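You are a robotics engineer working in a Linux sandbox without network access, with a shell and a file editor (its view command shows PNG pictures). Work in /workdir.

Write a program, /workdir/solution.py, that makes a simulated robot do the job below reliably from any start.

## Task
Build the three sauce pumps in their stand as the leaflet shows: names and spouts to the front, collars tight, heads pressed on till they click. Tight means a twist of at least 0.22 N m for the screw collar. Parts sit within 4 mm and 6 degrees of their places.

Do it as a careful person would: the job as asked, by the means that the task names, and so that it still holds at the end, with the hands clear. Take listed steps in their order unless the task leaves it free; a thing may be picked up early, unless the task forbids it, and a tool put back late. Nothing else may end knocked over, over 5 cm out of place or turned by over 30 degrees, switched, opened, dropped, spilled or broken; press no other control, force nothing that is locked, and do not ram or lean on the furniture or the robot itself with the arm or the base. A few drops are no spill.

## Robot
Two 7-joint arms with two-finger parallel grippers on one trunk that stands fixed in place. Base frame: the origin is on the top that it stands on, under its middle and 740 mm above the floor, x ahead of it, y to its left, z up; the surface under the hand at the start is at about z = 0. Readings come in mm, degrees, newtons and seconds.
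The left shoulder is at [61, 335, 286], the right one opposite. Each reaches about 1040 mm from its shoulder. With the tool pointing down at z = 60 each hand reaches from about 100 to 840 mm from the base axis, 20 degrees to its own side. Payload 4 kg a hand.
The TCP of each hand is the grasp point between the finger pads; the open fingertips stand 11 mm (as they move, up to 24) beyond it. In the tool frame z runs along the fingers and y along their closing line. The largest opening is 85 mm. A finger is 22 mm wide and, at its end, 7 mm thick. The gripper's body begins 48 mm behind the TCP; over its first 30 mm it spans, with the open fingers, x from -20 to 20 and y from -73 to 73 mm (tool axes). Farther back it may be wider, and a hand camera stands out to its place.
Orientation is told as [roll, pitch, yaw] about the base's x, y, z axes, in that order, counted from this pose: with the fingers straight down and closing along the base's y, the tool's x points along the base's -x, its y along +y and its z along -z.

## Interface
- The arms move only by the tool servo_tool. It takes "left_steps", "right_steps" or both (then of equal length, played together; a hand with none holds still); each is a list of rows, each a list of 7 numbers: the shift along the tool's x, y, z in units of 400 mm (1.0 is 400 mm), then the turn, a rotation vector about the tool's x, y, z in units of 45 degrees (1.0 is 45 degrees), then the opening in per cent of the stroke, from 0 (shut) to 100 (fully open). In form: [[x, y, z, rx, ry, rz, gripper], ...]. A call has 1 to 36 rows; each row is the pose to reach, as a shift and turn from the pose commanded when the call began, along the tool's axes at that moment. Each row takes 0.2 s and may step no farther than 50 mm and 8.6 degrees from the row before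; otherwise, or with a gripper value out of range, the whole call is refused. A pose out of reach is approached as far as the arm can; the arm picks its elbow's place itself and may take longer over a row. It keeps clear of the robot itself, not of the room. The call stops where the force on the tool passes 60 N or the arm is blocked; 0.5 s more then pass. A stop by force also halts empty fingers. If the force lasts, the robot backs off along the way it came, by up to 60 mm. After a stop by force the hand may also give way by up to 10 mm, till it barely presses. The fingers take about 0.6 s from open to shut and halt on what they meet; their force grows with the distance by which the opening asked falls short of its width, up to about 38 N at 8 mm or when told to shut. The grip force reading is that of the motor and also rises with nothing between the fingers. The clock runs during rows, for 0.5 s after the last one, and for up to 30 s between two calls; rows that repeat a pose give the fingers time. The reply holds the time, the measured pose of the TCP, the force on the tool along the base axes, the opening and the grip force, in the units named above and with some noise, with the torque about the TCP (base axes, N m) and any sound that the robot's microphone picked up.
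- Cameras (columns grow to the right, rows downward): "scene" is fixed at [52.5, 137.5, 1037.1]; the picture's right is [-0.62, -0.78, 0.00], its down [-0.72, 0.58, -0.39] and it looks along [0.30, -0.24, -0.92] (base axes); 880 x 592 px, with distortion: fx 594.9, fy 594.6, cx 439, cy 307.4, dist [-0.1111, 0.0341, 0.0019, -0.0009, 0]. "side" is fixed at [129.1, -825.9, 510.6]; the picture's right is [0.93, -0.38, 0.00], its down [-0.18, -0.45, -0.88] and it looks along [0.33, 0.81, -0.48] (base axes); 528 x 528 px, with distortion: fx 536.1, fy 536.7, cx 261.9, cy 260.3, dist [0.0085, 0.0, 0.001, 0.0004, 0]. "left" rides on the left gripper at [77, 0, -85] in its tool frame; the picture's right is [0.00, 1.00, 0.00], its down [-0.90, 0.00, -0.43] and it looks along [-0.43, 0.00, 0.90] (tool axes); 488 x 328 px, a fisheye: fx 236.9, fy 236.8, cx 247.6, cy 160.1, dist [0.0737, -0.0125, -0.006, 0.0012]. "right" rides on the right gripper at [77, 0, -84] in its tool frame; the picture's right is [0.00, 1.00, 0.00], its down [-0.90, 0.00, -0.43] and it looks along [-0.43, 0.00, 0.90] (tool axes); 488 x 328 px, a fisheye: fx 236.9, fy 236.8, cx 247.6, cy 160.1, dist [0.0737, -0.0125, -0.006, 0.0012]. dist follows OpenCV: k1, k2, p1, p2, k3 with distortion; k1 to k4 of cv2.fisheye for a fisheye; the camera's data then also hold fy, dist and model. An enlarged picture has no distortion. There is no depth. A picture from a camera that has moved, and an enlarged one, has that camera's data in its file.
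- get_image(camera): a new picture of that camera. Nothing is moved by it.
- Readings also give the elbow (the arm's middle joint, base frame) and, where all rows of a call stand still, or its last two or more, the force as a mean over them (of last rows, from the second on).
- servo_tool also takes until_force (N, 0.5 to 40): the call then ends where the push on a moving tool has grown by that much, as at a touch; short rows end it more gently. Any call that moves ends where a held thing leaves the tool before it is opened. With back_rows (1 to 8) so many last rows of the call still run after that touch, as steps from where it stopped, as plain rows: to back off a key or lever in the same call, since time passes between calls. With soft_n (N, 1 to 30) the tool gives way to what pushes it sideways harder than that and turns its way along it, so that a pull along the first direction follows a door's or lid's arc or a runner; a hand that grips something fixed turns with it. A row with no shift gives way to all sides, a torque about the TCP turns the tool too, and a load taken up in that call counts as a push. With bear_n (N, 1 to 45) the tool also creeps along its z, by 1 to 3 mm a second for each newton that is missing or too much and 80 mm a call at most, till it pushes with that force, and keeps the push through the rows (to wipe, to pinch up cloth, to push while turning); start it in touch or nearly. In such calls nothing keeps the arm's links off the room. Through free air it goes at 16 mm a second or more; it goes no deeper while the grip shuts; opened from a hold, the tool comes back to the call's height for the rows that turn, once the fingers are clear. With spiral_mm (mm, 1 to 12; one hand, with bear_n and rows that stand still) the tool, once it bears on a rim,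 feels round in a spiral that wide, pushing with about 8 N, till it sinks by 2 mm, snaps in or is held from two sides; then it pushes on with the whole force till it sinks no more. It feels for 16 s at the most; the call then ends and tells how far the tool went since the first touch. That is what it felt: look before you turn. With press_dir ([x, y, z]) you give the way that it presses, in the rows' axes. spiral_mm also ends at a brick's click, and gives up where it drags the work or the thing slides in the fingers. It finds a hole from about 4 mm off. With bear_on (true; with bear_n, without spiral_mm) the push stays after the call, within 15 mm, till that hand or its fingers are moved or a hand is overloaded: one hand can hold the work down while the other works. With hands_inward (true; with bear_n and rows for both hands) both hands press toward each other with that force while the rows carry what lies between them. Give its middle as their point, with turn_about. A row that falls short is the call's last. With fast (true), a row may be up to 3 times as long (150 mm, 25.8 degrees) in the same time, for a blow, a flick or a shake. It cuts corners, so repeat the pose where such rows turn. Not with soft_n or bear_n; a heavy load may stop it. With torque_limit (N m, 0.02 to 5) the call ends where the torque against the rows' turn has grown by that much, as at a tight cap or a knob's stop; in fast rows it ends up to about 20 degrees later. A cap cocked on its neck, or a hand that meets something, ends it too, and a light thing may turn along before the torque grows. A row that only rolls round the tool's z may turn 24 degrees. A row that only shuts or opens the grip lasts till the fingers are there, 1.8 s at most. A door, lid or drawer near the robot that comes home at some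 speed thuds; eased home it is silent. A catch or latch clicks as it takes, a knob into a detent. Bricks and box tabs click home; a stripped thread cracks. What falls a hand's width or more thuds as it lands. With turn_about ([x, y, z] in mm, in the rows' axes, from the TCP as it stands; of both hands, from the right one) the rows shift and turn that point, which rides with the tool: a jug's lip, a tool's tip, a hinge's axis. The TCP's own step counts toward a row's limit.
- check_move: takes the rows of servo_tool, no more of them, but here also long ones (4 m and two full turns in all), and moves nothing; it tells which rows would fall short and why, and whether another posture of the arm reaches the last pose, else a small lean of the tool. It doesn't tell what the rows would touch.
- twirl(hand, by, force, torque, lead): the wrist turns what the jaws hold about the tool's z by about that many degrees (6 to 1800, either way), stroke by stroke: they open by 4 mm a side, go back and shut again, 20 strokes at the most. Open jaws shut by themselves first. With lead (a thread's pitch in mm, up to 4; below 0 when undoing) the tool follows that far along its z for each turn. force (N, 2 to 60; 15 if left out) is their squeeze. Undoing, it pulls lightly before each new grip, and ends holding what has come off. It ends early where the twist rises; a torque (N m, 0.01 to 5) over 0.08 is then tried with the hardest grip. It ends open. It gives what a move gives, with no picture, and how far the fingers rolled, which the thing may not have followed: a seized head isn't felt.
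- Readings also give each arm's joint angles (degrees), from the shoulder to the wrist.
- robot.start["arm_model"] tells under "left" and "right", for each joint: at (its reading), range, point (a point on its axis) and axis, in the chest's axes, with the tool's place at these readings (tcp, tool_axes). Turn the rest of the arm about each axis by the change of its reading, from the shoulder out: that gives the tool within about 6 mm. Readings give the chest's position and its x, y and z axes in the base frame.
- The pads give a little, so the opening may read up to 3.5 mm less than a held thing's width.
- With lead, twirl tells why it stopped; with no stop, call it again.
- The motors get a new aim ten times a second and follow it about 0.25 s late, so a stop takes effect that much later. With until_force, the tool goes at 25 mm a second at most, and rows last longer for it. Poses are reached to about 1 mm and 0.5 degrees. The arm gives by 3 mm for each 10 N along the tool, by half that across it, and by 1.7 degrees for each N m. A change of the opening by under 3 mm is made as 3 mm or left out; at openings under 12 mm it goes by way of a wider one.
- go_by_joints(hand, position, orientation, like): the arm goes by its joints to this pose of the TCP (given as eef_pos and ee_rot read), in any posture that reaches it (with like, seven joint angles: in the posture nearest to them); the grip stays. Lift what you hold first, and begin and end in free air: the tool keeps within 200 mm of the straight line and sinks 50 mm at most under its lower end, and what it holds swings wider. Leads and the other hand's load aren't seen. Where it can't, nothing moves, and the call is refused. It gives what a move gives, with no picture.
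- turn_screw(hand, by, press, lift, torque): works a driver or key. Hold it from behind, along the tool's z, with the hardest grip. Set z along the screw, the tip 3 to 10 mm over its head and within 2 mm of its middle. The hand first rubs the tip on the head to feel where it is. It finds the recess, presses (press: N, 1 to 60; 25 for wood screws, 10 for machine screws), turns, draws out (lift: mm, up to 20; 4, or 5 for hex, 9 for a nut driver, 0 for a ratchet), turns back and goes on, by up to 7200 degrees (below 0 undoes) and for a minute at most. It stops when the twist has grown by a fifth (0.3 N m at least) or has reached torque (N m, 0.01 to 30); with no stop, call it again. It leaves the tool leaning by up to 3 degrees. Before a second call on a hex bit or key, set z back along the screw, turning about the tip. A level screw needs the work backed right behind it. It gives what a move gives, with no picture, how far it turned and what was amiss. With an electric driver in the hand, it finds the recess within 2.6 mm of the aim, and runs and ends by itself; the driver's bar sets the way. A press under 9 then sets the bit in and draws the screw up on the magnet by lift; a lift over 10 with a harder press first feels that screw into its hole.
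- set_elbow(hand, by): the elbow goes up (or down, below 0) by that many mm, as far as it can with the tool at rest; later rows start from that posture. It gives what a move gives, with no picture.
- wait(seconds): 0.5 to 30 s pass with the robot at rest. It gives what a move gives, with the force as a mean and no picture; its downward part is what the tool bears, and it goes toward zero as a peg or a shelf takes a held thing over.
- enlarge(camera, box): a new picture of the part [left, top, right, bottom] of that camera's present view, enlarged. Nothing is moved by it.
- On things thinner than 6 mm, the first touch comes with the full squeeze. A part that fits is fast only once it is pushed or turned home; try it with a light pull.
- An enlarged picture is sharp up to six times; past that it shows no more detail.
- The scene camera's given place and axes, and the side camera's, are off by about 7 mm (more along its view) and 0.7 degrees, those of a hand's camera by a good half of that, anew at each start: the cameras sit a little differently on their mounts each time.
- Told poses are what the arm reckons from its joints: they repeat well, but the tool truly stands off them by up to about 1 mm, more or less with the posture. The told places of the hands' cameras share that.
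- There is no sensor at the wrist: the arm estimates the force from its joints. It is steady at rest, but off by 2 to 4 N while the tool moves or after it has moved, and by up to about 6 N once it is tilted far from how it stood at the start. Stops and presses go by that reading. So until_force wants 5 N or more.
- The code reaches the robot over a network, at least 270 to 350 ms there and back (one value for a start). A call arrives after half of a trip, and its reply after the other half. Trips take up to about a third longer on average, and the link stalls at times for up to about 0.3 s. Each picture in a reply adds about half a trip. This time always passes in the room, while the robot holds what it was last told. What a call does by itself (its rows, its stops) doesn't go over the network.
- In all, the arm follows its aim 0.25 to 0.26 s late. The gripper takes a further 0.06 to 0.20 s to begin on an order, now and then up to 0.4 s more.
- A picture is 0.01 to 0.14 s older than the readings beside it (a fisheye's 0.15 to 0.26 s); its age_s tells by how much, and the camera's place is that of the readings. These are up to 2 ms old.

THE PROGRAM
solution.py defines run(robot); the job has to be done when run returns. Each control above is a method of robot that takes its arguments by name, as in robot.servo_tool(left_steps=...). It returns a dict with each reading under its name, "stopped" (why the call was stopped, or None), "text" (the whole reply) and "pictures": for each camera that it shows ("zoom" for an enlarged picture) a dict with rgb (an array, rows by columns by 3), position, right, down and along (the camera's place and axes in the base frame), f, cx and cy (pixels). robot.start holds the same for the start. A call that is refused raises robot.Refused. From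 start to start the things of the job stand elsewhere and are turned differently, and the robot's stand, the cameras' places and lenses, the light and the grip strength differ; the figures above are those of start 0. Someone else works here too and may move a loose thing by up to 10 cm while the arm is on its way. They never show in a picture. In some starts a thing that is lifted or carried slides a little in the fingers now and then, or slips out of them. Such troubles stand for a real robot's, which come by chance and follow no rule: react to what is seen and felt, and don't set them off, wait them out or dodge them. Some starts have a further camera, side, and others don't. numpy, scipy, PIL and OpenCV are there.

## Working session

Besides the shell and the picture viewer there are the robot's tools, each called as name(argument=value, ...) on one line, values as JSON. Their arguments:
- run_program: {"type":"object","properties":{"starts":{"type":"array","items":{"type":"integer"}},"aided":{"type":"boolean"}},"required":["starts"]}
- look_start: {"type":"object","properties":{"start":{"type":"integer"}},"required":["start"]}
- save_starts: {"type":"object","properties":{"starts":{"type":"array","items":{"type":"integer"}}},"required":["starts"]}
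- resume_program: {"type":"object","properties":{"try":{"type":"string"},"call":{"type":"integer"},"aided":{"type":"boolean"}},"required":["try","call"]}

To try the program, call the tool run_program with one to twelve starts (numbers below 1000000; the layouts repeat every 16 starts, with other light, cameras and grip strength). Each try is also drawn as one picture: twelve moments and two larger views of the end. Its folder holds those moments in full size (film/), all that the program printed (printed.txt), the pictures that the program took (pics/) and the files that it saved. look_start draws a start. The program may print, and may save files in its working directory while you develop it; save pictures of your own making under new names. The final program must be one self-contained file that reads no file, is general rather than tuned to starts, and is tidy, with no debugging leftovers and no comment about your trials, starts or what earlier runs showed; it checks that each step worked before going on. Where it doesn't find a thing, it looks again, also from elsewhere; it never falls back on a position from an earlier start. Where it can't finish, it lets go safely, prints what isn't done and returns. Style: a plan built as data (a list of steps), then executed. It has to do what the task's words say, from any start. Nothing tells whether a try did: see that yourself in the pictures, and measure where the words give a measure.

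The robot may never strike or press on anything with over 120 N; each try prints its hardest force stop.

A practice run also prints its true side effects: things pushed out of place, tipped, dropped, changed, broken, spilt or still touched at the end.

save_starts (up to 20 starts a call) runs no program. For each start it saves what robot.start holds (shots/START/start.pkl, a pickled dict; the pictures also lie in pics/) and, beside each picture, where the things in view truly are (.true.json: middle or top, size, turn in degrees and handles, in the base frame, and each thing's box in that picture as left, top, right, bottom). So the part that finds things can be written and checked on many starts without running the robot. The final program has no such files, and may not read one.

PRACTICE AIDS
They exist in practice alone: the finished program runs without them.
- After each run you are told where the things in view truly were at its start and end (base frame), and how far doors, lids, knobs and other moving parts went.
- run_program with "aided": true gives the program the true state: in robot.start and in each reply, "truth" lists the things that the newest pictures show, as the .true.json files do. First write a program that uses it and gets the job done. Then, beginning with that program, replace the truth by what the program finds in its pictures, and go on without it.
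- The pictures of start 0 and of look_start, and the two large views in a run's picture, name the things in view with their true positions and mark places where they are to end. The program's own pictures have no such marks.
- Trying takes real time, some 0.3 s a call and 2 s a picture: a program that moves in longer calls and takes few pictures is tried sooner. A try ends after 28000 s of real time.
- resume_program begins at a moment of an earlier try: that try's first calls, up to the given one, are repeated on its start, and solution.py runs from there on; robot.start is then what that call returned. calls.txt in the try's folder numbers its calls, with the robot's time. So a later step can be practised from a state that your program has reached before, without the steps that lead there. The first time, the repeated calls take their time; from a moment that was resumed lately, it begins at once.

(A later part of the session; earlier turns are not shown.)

View /workdir/v/sc0.png

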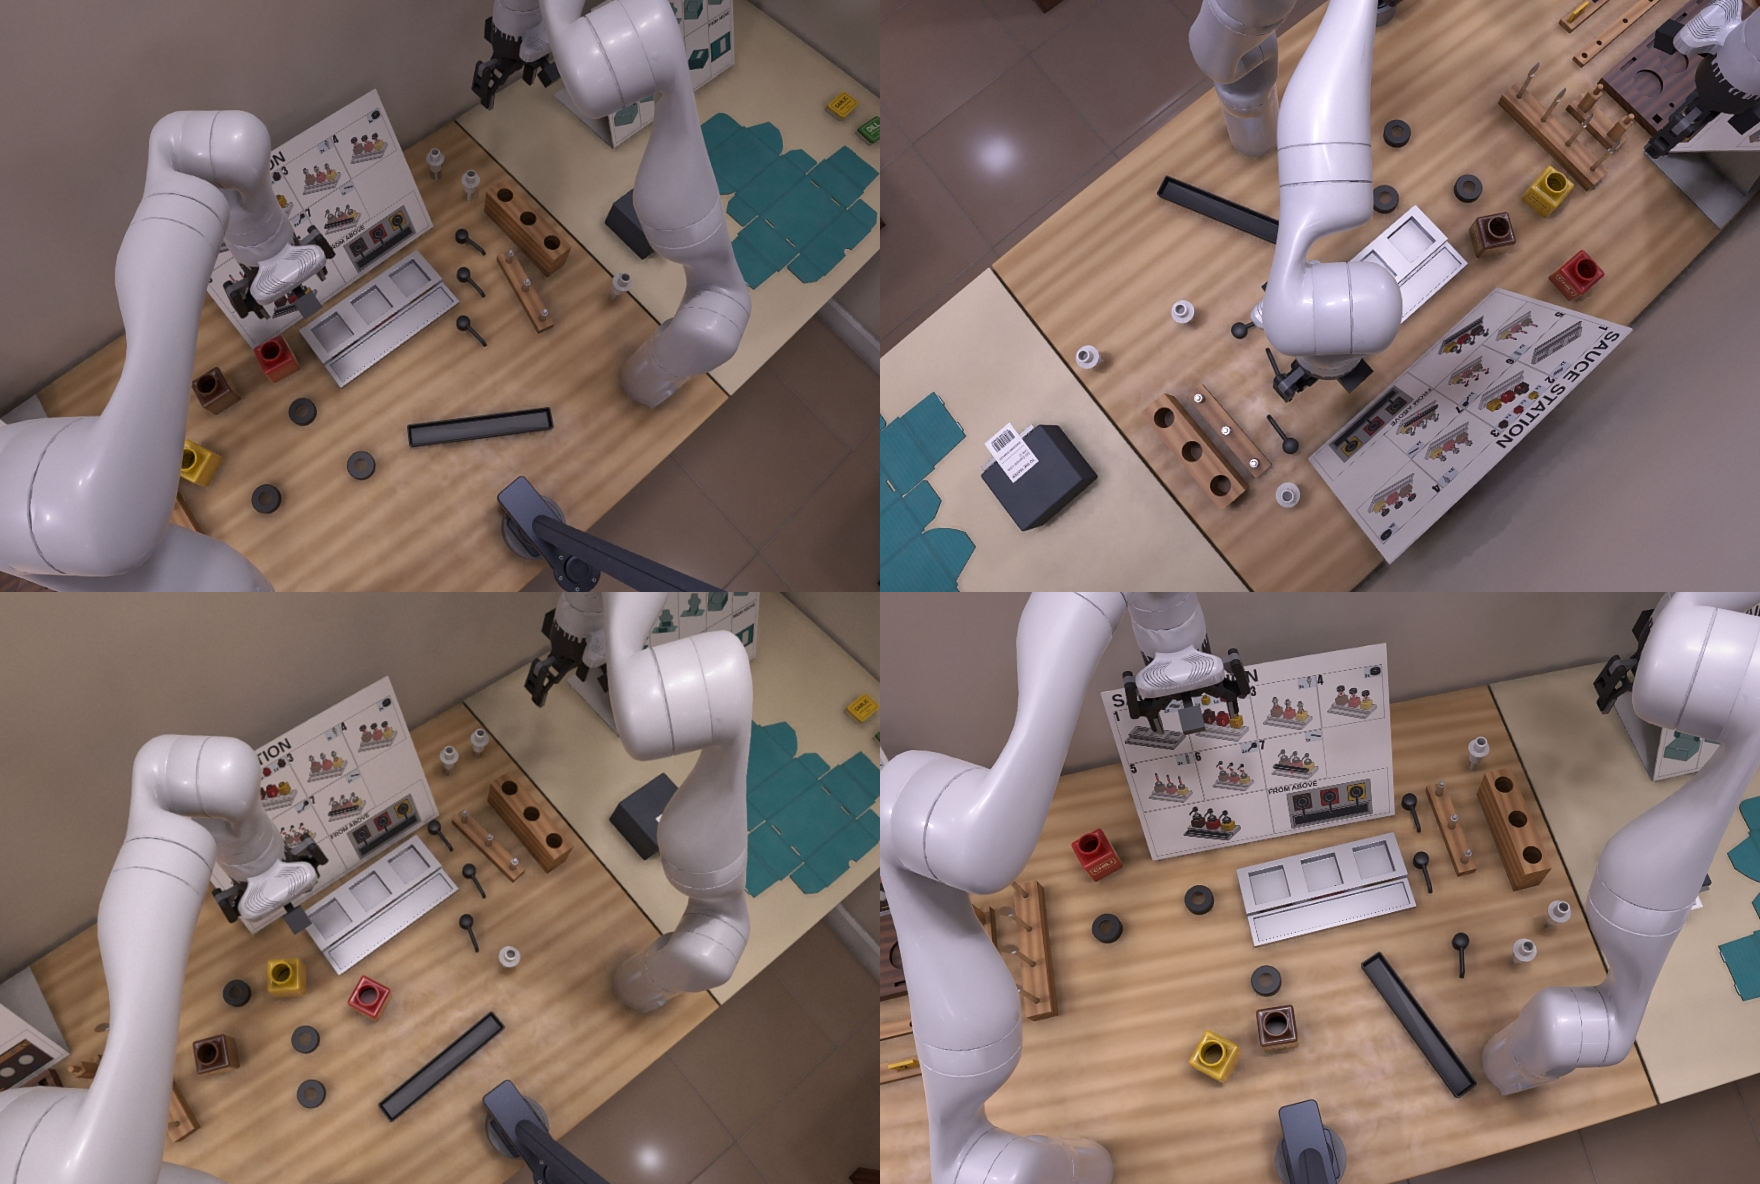

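View /workdir/v/sc1.png

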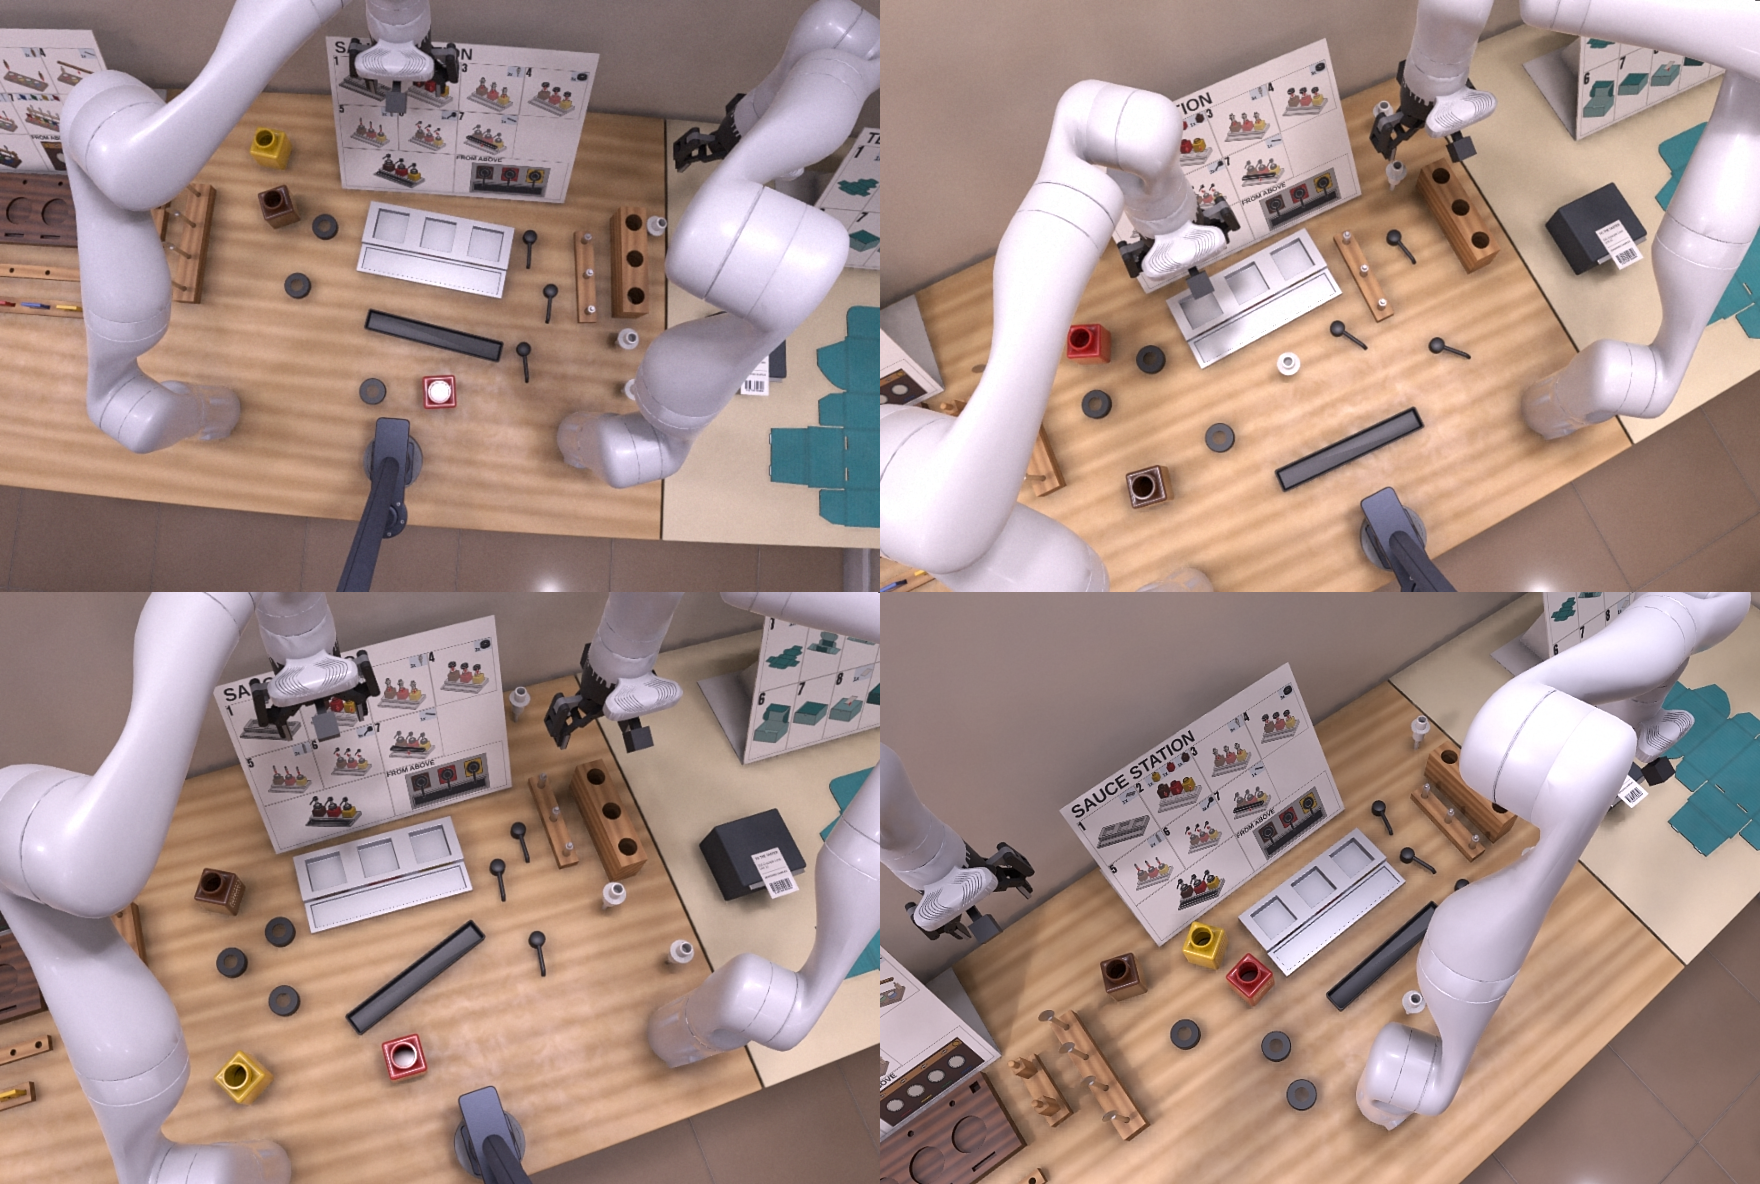

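View /workdir/v/sc2.png

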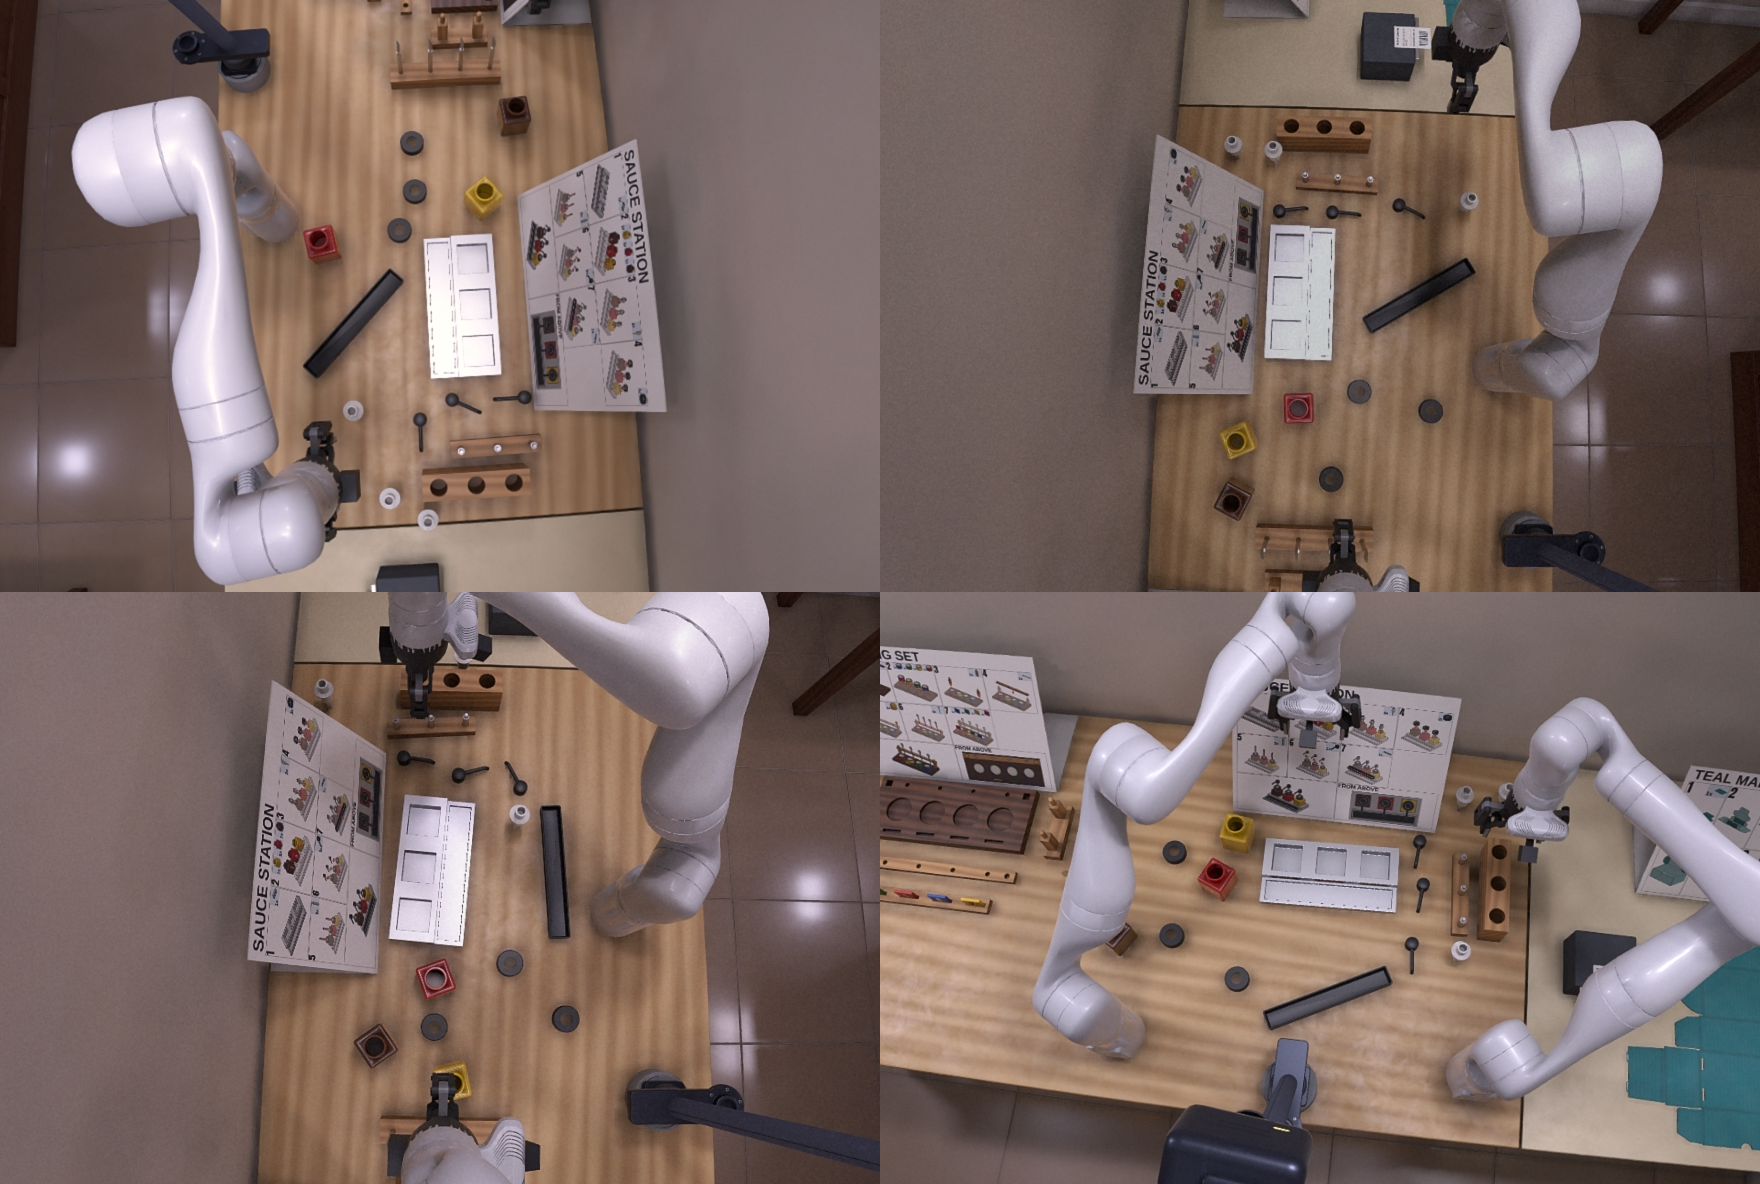

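View /workdir/v/sc3.png

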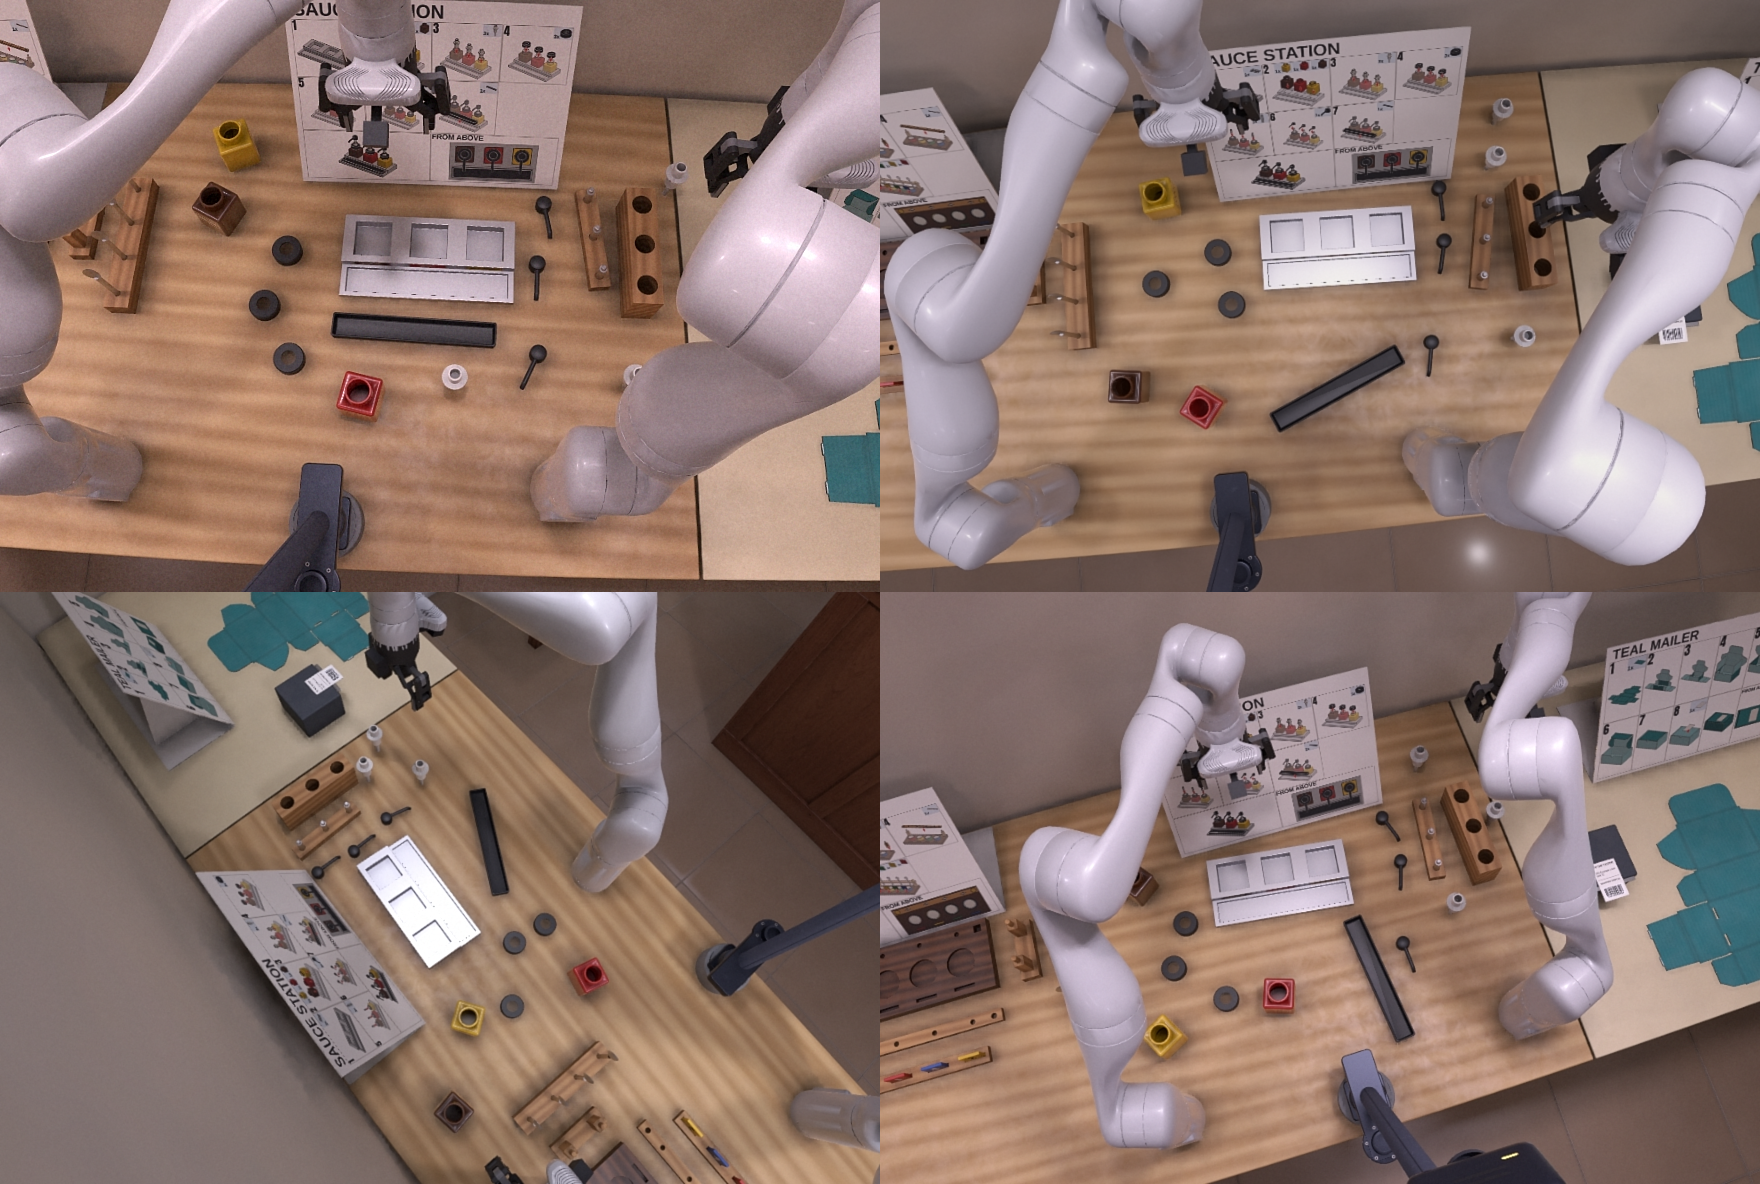

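```bash
cd /workdir; cat > solution.py <<'EOF'
import numpy as np
def run(robot):
    for box in ([1050-880,660-592,1350-880,950-592],[1060-880,720-592,1230-880,900-592],[1180-880,660-592,1350-880,830-592],[1130-880,790-592,1340-880,950-592],[1230-880,810-592,1420-880,990-592],[1350-880,700-592,1520-880,890-592],[1090-880,910-592,1310-880,1080-592]):
        r=robot.enlarge(camera='scene',box=box)
        print(r['text'])
        p=r['pictures']['zoom']
        print({a:(b if a!='rgb' else b.shape) for a,b in p.items()})
    r=robot.get_image(camera='side')
    print(r['text'])
    print([m for m in dir(robot) if not m.startswith('_')])
EOF
```

```text
(no output)
```

run_program(starts=[7], aided=true)

```text
start 7: the program ran to its end; ended at 4 s after 8 calls; force stops 0; side effects: none; picture: runs/002_start7/film.png
truly, at the start (base frame, mm): pump stand middle [376.0, -459.0, 13.0], turned -89.0 degrees; steak crock middle [466.0, -113.0, 39.0], turned 70.0 degrees; pump barrel middle [137.0, -446.0, 45.0], turned 2.0 degrees; pump plunger middle [289.0, -733.0, 30.0], turned -92.0 degrees; chili crock middle [333.0, -274.0, 39.0], turned -79.0 degrees; pump barrel middle [198.0, -773.0, 45.0], turned 55.0 degrees; pump plunger middle [355.0, -735.0, 30.0], turned -92.0 degrees; mustard crock middle [427.0, -250.0, 39.0], turned -54.0 degrees; pump barrel middle [519.0, -807.0, 45.0], turned -27.0 degrees; pump plunger middle [421.0, -737.0, 30.0], turned -92.0 degrees; drip pan middle [231.0, -481.0, 9.0], turned -87.0 degrees; screw collar middle [332.0, -139.0, 9.0], turned -102.0 degrees; pump head middle [221.0, -660.0, 11.0], turned -107.0 degrees; screw collar middle [226.0, -243.0, 9.0], turned -96.0 degrees; pump head middle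 [328.0, -639.0, 11.0], turned -73.0 degrees; screw collar middle [141.0, -228.0, 9.0], turned -66.0 degrees
truly, at the end (base frame, mm): pump stand middle [376.0, -459.0, 13.0], turned -89.0 degrees; steak crock middle [466.0, -113.0, 39.0], turned 70.0 degrees; pump barrel middle [137.0, -446.0, 45.0], turned 2.0 degrees; pump plunger middle [289.0, -733.0, 30.0], turned -92.0 degrees; chili crock middle [333.0, -274.0, 39.0], turned -79.0 degrees; pump barrel middle [198.0, -773.0, 45.0], turned 55.0 degrees; pump plunger middle [355.0, -735.0, 30.0], turned -92.0 degrees; mustard crock middle [427.0, -250.0, 39.0], turned -54.0 degrees; pump barrel middle [519.0, -807.0, 45.0], turned -27.0 degrees; pump plunger middle [421.0, -737.0, 30.0], turned -92.0 degrees; drip pan middle [231.0, -481.0, 9.0], turned -87.0 degrees; screw collar middle [332.0, -139.0, 9.0], turned -102.0 degrees; pump head middle [221.0, -660.0, 11.0], turned -107.0 degrees; screw collar middle [226.0, -243.0, 9.0], turned -96.0 degrees; pump head middle [328.0, -639.0, 11.0], turned -73.0 degrees; screw collar middle [141.0, -228.0, 9.0], turned -66.0 degrees
1.96 times; it has an f, cx and cy of its own
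{'position': array([  40.2, -174.8, 1054.8]), 'right': array([-0.6245, -0.781 ,  0.    ]), 'down': array([-0.722 ,  0.5773, -0.3813]), 'along': array([ 0.2978, -0.2381, -0.9244]), 'f': 1280.4, 'cx': 681.2, 'cy': 486.1, 'age_s': 0.081, 'rgb': (587, 880, 3)}
3.17 times; it has an f, cx and cy of its own
{'position': array([  40.2, -174.8, 1054.8]), 'right': array([-0.6245, -0.781 ,  0.    ]), 'down': array([-0.722 ,  0.5773, -0.3813]), 'along': array([ 0.2978, -0.2381, -0.9244]), 'f': 2072.4, 'cx': 1002.3, 'cy': 584.8, 'age_s': 0.067, 'rgb': (587, 880, 3)}
3.35 times; it has an f, cx and cy of its own
{'position': array([  40.2, -174.8, 1054.8]), 'right': array([-0.6245, -0.781 ,  0.    ]), 'down': array([-0.722 ,  0.5773, -0.3813]), 'along': array([ 0.2978, -0.2381, -0.9244]), 'f': 2188.4, 'cx': 624.3, 'cy': 819.6, 'age_s': 0.109, 'rgb': (587, 880, 3)}
3.62 times; it has an f, cx and cy of its own
{'position': array([  40.2, -174.8, 1054.8]), 'right': array([-0.6245, -0.781 ,  0.    ]), 'down': array([-0.722 ,  0.5773, -0.3813]), 'along': array([ 0.2978, -0.2381, -0.9244]), 'f': 2367.6, 'cx': 748.2, 'cy': 402.0, 'age_s': 0.095, 'rgb': (587, 880, 3)}
3.24 times; it has an f, cx and cy of its own
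{'position': array([  40.2, -174.8, 1054.8]), 'right': array([-0.6245, -0.781 ,  0.    ]), 'down': array([-0.722 ,  0.5773, -0.3813]), 'along': array([ 0.2978, -0.2381, -0.9244]), 'f': 2118.1, 'cx': 420.2, 'cy': 291.6, 'age_s': 0.071, 'rgb': (587, 880, 3)}
3.01 times; it has an f, cx and cy of its own
{'position': array([  40.2, -174.8, 1054.8]), 'right': array([-0.6245, -0.781 ,  0.    ]), 'down': array([-0.722 ,  0.5773, -0.3813]), 'along': array([ 0.2978, -0.2381, -0.9244]), 'f': 1968.0, 'cx': 83.7, 'cy': 615.0, 'age_s': 0.077, 'rgb': (587, 880, 3)}
3.38 times; it has an f, cx and cy of its own
{'position': array([  40.2, -174.8, 1054.8]), 'right': array([-0.6245, -0.781 ,  0.    ]), 'down': array([-0.722 ,  0.5773, -0.3813]), 'along': array([ 0.2978, -0.2381, -0.9244]), 'f': 2211.4, 'cx': 850.0, 'cy': -36.1, 'age_s': 0.053, 'rgb': (587, 880, 3)}
taken
['Refused', 'start']
```

```bash
cd /workdir; ls -R runs/002_start7; cat runs/002_start7/calls.txt
```

```text
runs/002_start7:
calls.txt
film
film.png
pics
printed.txt
solution.py

runs/002_start7/film:
00_0s.png
01_0s.png
02_0s.png
03_0s.png
04_0s.png
05_0s.png
06_4s.png
07_4s.png
08_4s.png
09_4s.png
10_4s.png
11_4s.png

runs/002_start7/pics:
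000_left.json
000_left.png
000_right.json
000_right.png
000_scene.json
000_scene.png
000_side.json
000_side.png
001_zoom.json
001_zoom.png
002_zoom.json
002_zoom.png
003_zoom.json
003_zoom.png
004_zoom.json
004_zoom.png
005_zoom.json
005_zoom.png
006_zoom.json
006_zoom.png
007_zoom.json
007_zoom.png
008_side.json
008_side.png
1 0.2 s enlarge
2 0.7 s enlarge
3 1.2 s enlarge
4 1.8 s enlarge
5 2.3 s enlarge
6 2.8 s enlarge
7 3.3 s enlarge
8 3.9 s get_image
```

View /workdir/runs/002_start7/pics/002_zoom.png

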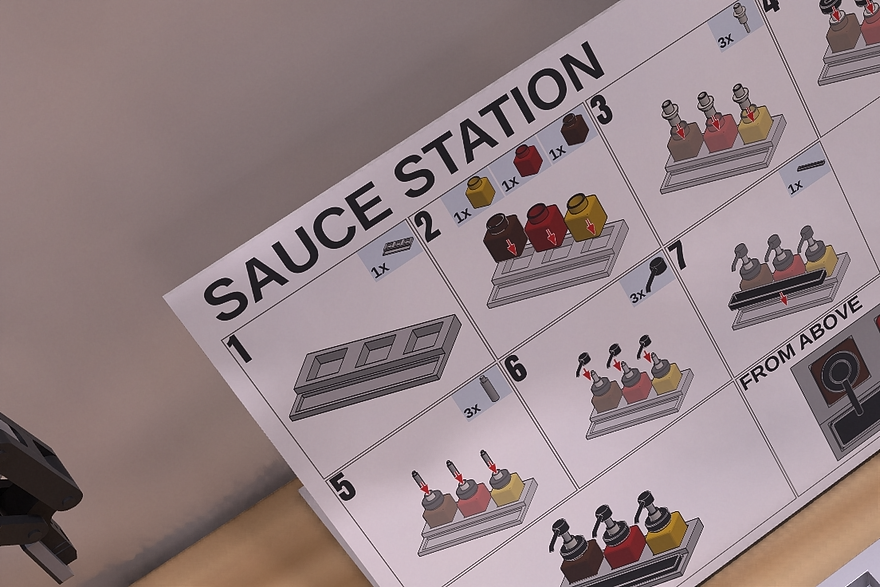

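View /workdir/runs/002_start7/pics/003_zoom.png

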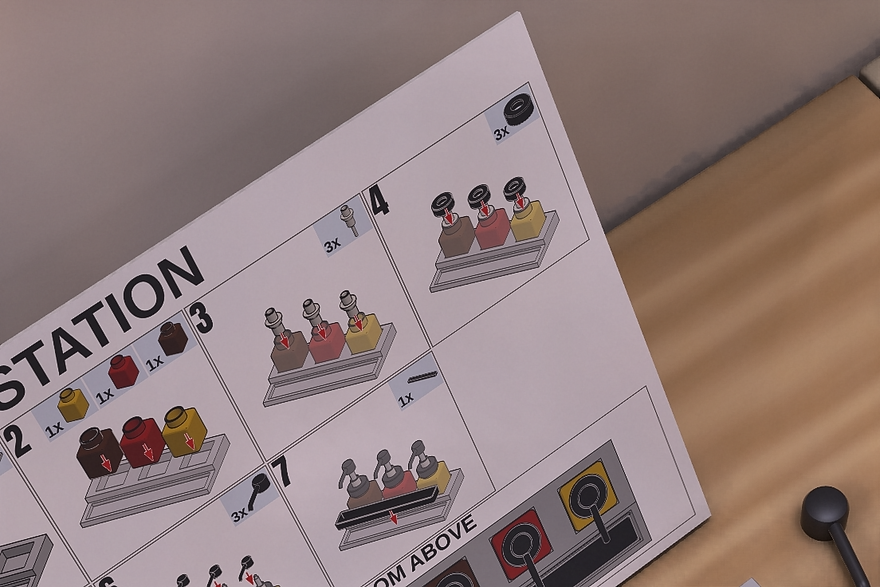

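View /workdir/runs/002_start7/pics/004_zoom.png

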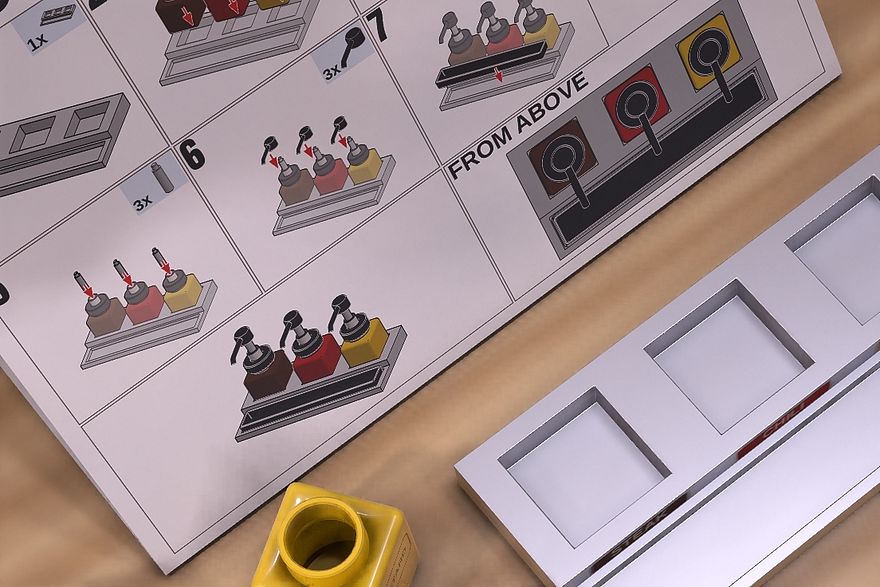

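View /workdir/runs/002_start7/pics/005_zoom.png

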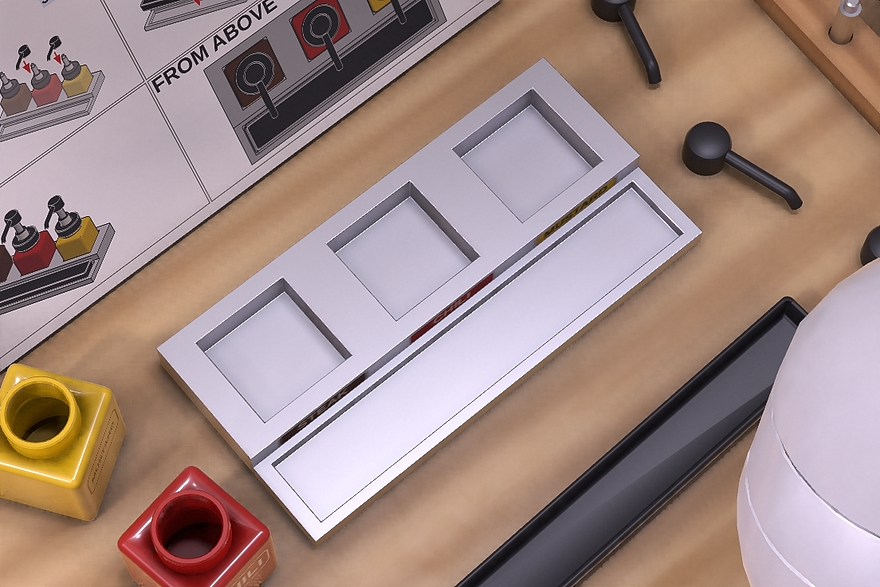

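View /workdir/runs/002_start7/film.png

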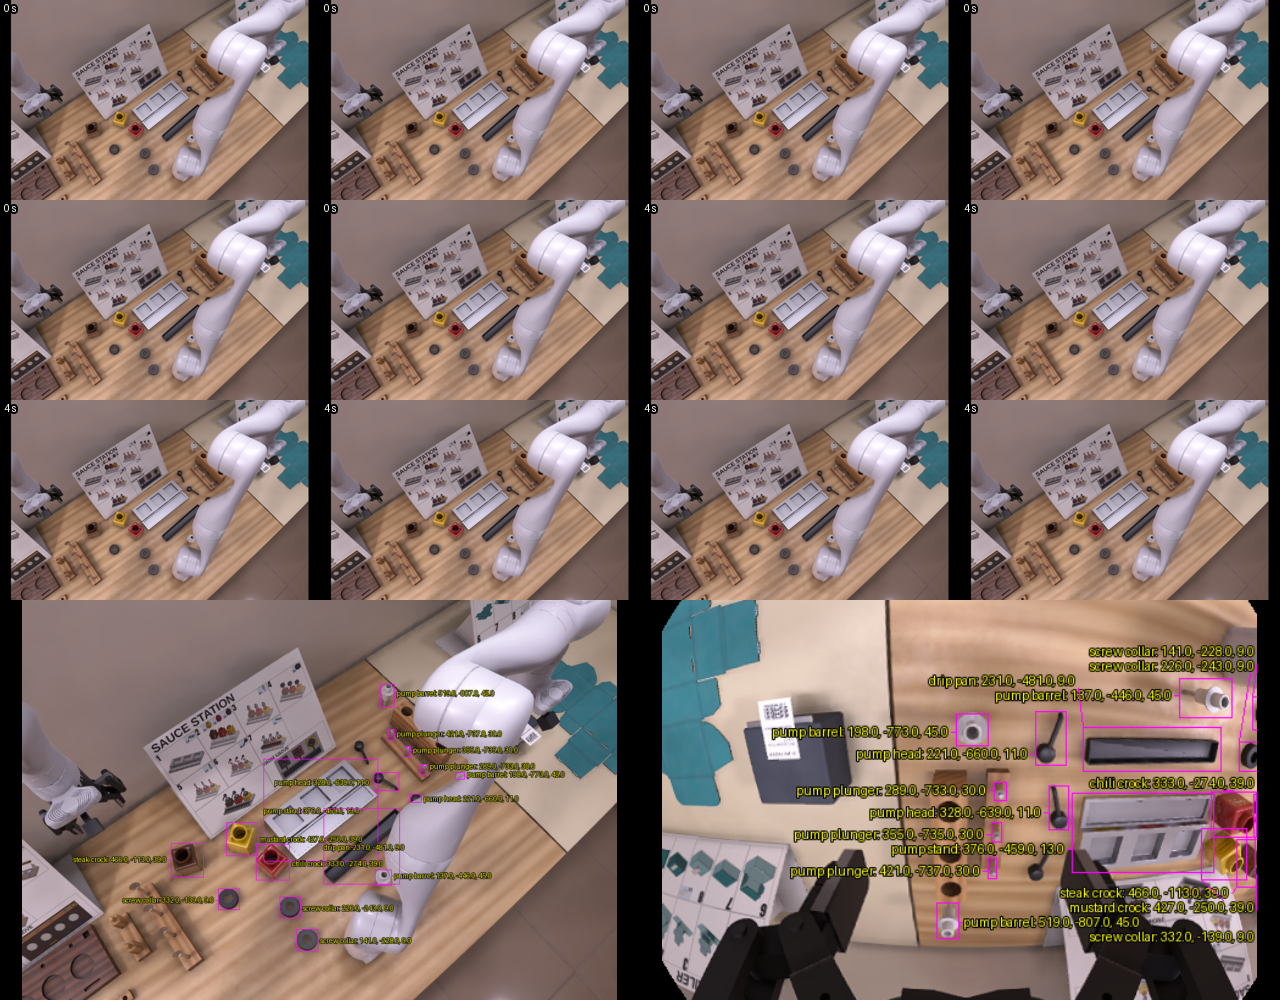

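```bash
cd /workdir; mkdir -p dev; cat > dev/lib0.py <<'EOF'
import numpy as np, time
from scipy.spatial.transform import Rotation as Rot
R0=np.diag([-1.,1,-1])
def rot_of(rpy): return Rot.from_euler('xyz',rpy,degrees=True).as_matrix()@R0
def rpy_of(R): return Rot.from_matrix(R@R0).as_euler('xyz',degrees=True)
def Rz(a): return Rot.from_euler('z',a,degrees=True).as_matrix()
def Ry(a): return Rot.from_euler('y',a,degrees=True).as_matrix()
def Rx(a): return Rot.from_euler('x',a,degrees=True).as_matrix()
def tool(yaw,tilt=0): return Rz(yaw)@Ry(tilt)@R0
class Bot:
    def __init__(s,robot):
        s.r=robot; s.last=robot.start; s.g={'left':100,'right':100}
    def pose(s,h): return np.array(s.last[h+'_eef_pos']),rot_of(s.last[h+'_ee_rot'])
    def call(s,name,**k):
        t=time.time()
        r=getattr(s.r,name)(**k)
        if 'left_eef_pos' in r or 'right_eef_pos' in r: s.last={**s.last,**r}
        return r
    def show(s,h,r,tag=''):
        print(tag,h,'t',r.get('t'),'p',r.get(h+'_eef_pos'),'r',r.get(h+'_ee_rot'),'F',r.get(h+'_contact_force'),'T',r.get(h+'_ft_torque'),'w',r.get(h+'_width'),'gf',r.get(h+'_grip_force'),'stop',r['stopped'],list(r['pictures']))
        ex=[l for l in r['text'].split('\n') if not l.startswith(('left_','right_','t:','chest'))]
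        if ex: print('    ',ex)
    def move(s,h,p=None,R=None,g=None,step=40,ang=8,hold=0,tag='',**kw):
        p0,Rc=s.pose(h)
        p=p0 if p is None else np.array(p,float); R=Rc if R is None else R
        if g is not None: s.g[h]=g
        d=Rc.T@(p-p0); w=Rot.from_matrix(Rc.T@R).as_rotvec(degrees=True)
        n=int(max(1,np.ceil(np.linalg.norm(d)/step),np.ceil(np.linalg.norm(w)/ang)))
        if n+hold>36:
            f=30/n
            s.move(h,p0+(p-p0)*f,Rc@Rot.from_rotvec(w*f,degrees=True).as_matrix(),None,step,ang,0,tag,**kw)
            return s.move(h,p,R,None,step,ang,hold,tag,**kw)
        rows=[[*(d*min(1,(i+1)/n)/400),*(w*min(1,(i+1)/n)/45),s.g[h]] for i in range(n+hold)]
        rows=[[float(x) for x in r] for r in rows]
        r=s.call('servo_tool',**{h+'_steps':rows},**kw)
        s.show(h,r,tag)
        return r
    def grip(s,h,g,tag='grip'):
        s.g[h]=g
        r=s.call('servo_tool',**{h+'_steps':[[0,0,0,0,0,0,g]]})
        s.show(h,r,tag); return r
    def zoom(s,h,pt,half=60,cam=None):
        import cv2
        if cam is None:
            p,R=s.pose(h)
            C=p+R@np.array([77,0,-84.5]); M=R@np.array([[0,1,0],[-.9023,0,-.4311],[-.4311,0,.9023]]).T
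            q=M.T@(np.array(pt)-C); rr=np.hypot(q[0],q[1]); th=np.arctan2(rr,q[2]); k=[0.0737,-0.0125,-0.006,0.0012]
            td=th*(1+k[0]*th**2+k[1]*th**4+k[2]*th**6+k[3]*th**8)
            u=247.6+236.9*td*q[0]/rr; v=160.1+236.9*td*q[1]/rr
        box=[int(max(0,u-half*1.5)),int(max(0,v-half)),int(min(488,u+half*1.5)),int(min(328,v+half))]
        r=s.r.enlarge(camera=h,box=box)
        p=r['pictures']['zoom']
        print('zoom',box,r['text'],{a:(b if a!='rgb' else b.shape) for a,b in p.items()})
        return p
    def view(s,h,pt,yaw,elev,dist):
        R=tool(yaw,-(90-elev-25.5))
        al=R@np.array([-.4311,0,.9023])
        C=np.array(pt)-al*dist
        return s.move(h,C-R@np.array([77,0,-84.5]),R)
EOF
cat > dev/e1.py <<'EOF'
def run(robot):
    b=Bot(robot)
    t=time.time()
    r=b.move('left',[380,330,300])
    print(r['text']); print(time.time()-t)
    b.move('right',[380,-250,300])
    for pt,yaw,elev,dist,half in [((229,-153,45),90,64,220,50),((229,-153,45),90,35,240,55),((311,-136,11),70,64,200,45),((311,-136,11),70,35,260,35),((313,79,39),90,64,230,55),((313,79,39),90,35,250,55),((433,-267,30),0,64,220,45),((433,-267,30),0,35,260,45),((454,-32,13),0,64,250,110),((454,-32,13),0,64,250,50)]:
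        p,R=b.pose('right'); b.move('right',[p[0],p[1],200])
        Rn=tool(yaw,-(90-elev-25.5)); al=Rn@np.array([-.4311,0,.9023]); q=np.array(pt)-al*dist-Rn@np.array([77,0,-84.5])
        b.move('right',[q[0],q[1],200],Rn)
        b.view('right',pt,yaw,elev,dist)
        b.zoom('right',pt,half)
    r=robot.check_move(right_steps=[[0,0,0.1,0,0,0,100],[0,2,0.1,0,0,0,100]])
    print(r)
EOF
cat dev/lib0.py dev/e1.py > solution.py
```

```text
(no output)
```

run_program(starts=[2], aided=true)

```text
start 2: the program ran to its end; ended at 65 s after 43 calls; force stops 0; side effects: none; picture: runs/003_start2/film.png
truly, at the start (base frame, mm): pump stand middle [454.0, -32.0, 13.0], turned -88.0 degrees; steak crock middle [382.0, 345.0, 39.0], turned 70.0 degrees; pump barrel middle [229.0, -153.0, 45.0], turned 167.0 degrees; pump plunger middle [367.0, -275.0, 30.0], turned -83.0 degrees; chili crock middle [313.0, 79.0, 39.0], turned -63.0 degrees; pump barrel middle [607.0, -299.0, 45.0], turned 168.0 degrees; pump plunger middle [433.0, -267.0, 30.0], turned -83.0 degrees; mustard crock middle [427.0, 177.0, 39.0], turned 149.0 degrees; pump barrel middle [604.0, -370.0, 45.0], turned -39.0 degrees; pump plunger middle [498.0, -258.0, 30.0], turned -83.0 degrees; drip pan middle [151.0, 41.0, 9.0], turned 94.0 degrees; screw collar middle [461.0, 267.0, 9.0], turned 96.0 degrees; pump head middle [311.0, -136.0, 11.0], turned -106.0 degrees; screw collar middle [323.0, 209.0, 9.0], turned 33.0 degrees; pump head middle [388.0, -203.0, 11.0], turned -97.0 degrees; screw collar middle [240.0, 249.0, 9.0], turned -84.0 degrees
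truly, at the end (base frame, mm): pump stand middle [454.0, -32.0, 13.0], turned -88.0 degrees; steak crock middle [382.0, 345.0, 39.0], turned 70.0 degrees; pump barrel middle [229.0, -153.0, 45.0], turned 167.0 degrees; pump plunger middle [367.0, -275.0, 30.0], turned -83.0 degrees; chili crock middle [313.0, 79.0, 39.0], turned -63.0 degrees; pump barrel middle [607.0, -299.0, 45.0], turned 168.0 degrees; pump plunger middle [433.0, -267.0, 30.0], turned -83.0 degrees; mustard crock middle [427.0, 177.0, 39.0], turned 149.0 degrees; pump barrel middle [604.0, -370.0, 45.0], turned -39.0 degrees; pump plunger middle [498.0, -258.0, 30.0], turned -83.0 degrees; drip pan middle [151.0, 41.0, 9.0], turned 94.0 degrees; screw collar middle [461.0, 267.0, 9.0], turned 96.0 degrees; pump head middle [311.0, -136.0, 11.0], turned -106.0 degrees; screw collar middle [323.0, 209.0, 9.0], turned 33.0 degrees; pump head middle [388.0, -203.0, 11.0], turned -97.0 degrees; screw collar middle [240.0, 249.0, 9.0], turned -84.0 degrees
 the shoulder); short by 707.0 mm and 0.0 degrees; no clear posture reaches the last pose from here)', 'right hand would fall short': 'row 2 (row 2: joint 7 at its end (1 is at the shoulder); short by 707.0 mm and 0.0 degrees; no clear posture reaches the last pose from here)', 'truth': [{'name': 'pump stand', 'centre': [454.0, -32.0, 13.0], 'size': [270.0, 132.0, 26.0], 'yaw': -88.0, 'tilt': 0, 'foot_top_z': [0.0, 26.0]}, {'name': 'steak crock', 'centre': [382.0, 345.0, 39.0], 'size': [56.0, 56.0, 78.0], 'yaw': 70.0, 'tilt': 0, 'foot_top_z': [0.0, 78.0]}, {'name': 'pump barrel', 'centre': [229.0, -153.0, 45.0], 'size': [36.0, 36.0, 90.0], 'yaw': 167.0, 'tilt': 0, 'foot_top_z': [0.0, 90.0]}, {'name': 'pump plunger', 'centre': [367.0, -275.0, 30.0],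 'size': [12.0, 12.0, 50.0], 'yaw': -83.0, 'tilt': 0, 'foot_top_z': [5.0, 55.0]}, {'name': 'chili crock', 'centre': [313.0, 79.0, 39.0], 'size': [56.0, 56.0, 78.0], 'yaw': -63.0, 'tilt': 0, 'foot_top_z': [0.0, 78.0]}, {'name': 'pump barrel', 'centre': [607.0, -299.0, 45.0], 'size': [36.0, 36.0, 90.0], 'yaw': 168.0, 'tilt': 0, 'foot_top_z': [0.0, 90.0]}, {'name': 'pump plunger', 'centre': [433.0, -267.0, 30.0], 'size': [12.0, 12.0, 50.0], 'yaw': -83.0, 'tilt': 0, 'foot_top_z': [5.0, 55.0]}, {'name': 'mustard crock', 'centre': [427.0, 177.0, 39.0], 'size': [56.0, 56.0, 78.0], 'yaw': 149.0, 'tilt': 0, 'foot_top_z': [0.0, 78.0]}, {'name': 'pump barrel', 'centre': [604.0, -370.0, 45.0], 'size': [36.0, 36.0, 90.0], 'yaw': -39.0, 'tilt': 0, 'foot_top_z': [0.0, 90.0]}, {'name': 'pump plunger', 'centre': [498.0, -258.0, 30.0], 'size': [12.0, 12.0, 50.0], 'yaw': -83.0, 'tilt': 0, 'foot_top_z': [5.0, 55.0]}, {'name': 'drip pan', 'centre': [151.0, 41.0, 9.0], 'size': [250.0, 38.0, 18.0], 'yaw': 94.0, 'tilt': 0, 'foot_top_z': [0.0, 18.0]}, {'name': 'screw collar', 'centre': [461.0, 267.0, 9.0], 'size': [47.0, 47.0, 17.0], 'yaw': 96.0, 'tilt': 0, 'foot_top_z': [0.0, 17.0]}, {'name': 'pump head', 'centre': [311.0, -136.0, 11.0], 'size': [26.0, 74.0, 21.0], 'yaw': -106.0, 'tilt': 0, 'foot_top_z': [0.0, 21.0]}, {'name': 'screw collar', 'centre': [323.0, 209.0, 9.0], 'size': [47.0, 47.0, 17.0], 'yaw': 33.0, 'tilt': 0, 'foot_top_z': [0.0, 17.0]}, {'name': 'pump head', 'centre': [388.0, -203.0, 11.0], 'size': [26.0, 74.0, 21.0], 'yaw': -97.0, 'tilt': 0, 'foot_top_z': [0.0, 21.0]}, {'name': 'screw collar', 'centre': [240.0, 249.0, 9.0], 'size': [47.0, 47.0, 17.0], 'yaw': -84.0, 'tilt': 0, 'foot_top_z': [0.0, 17.0]}], 'pictures': {}}
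```

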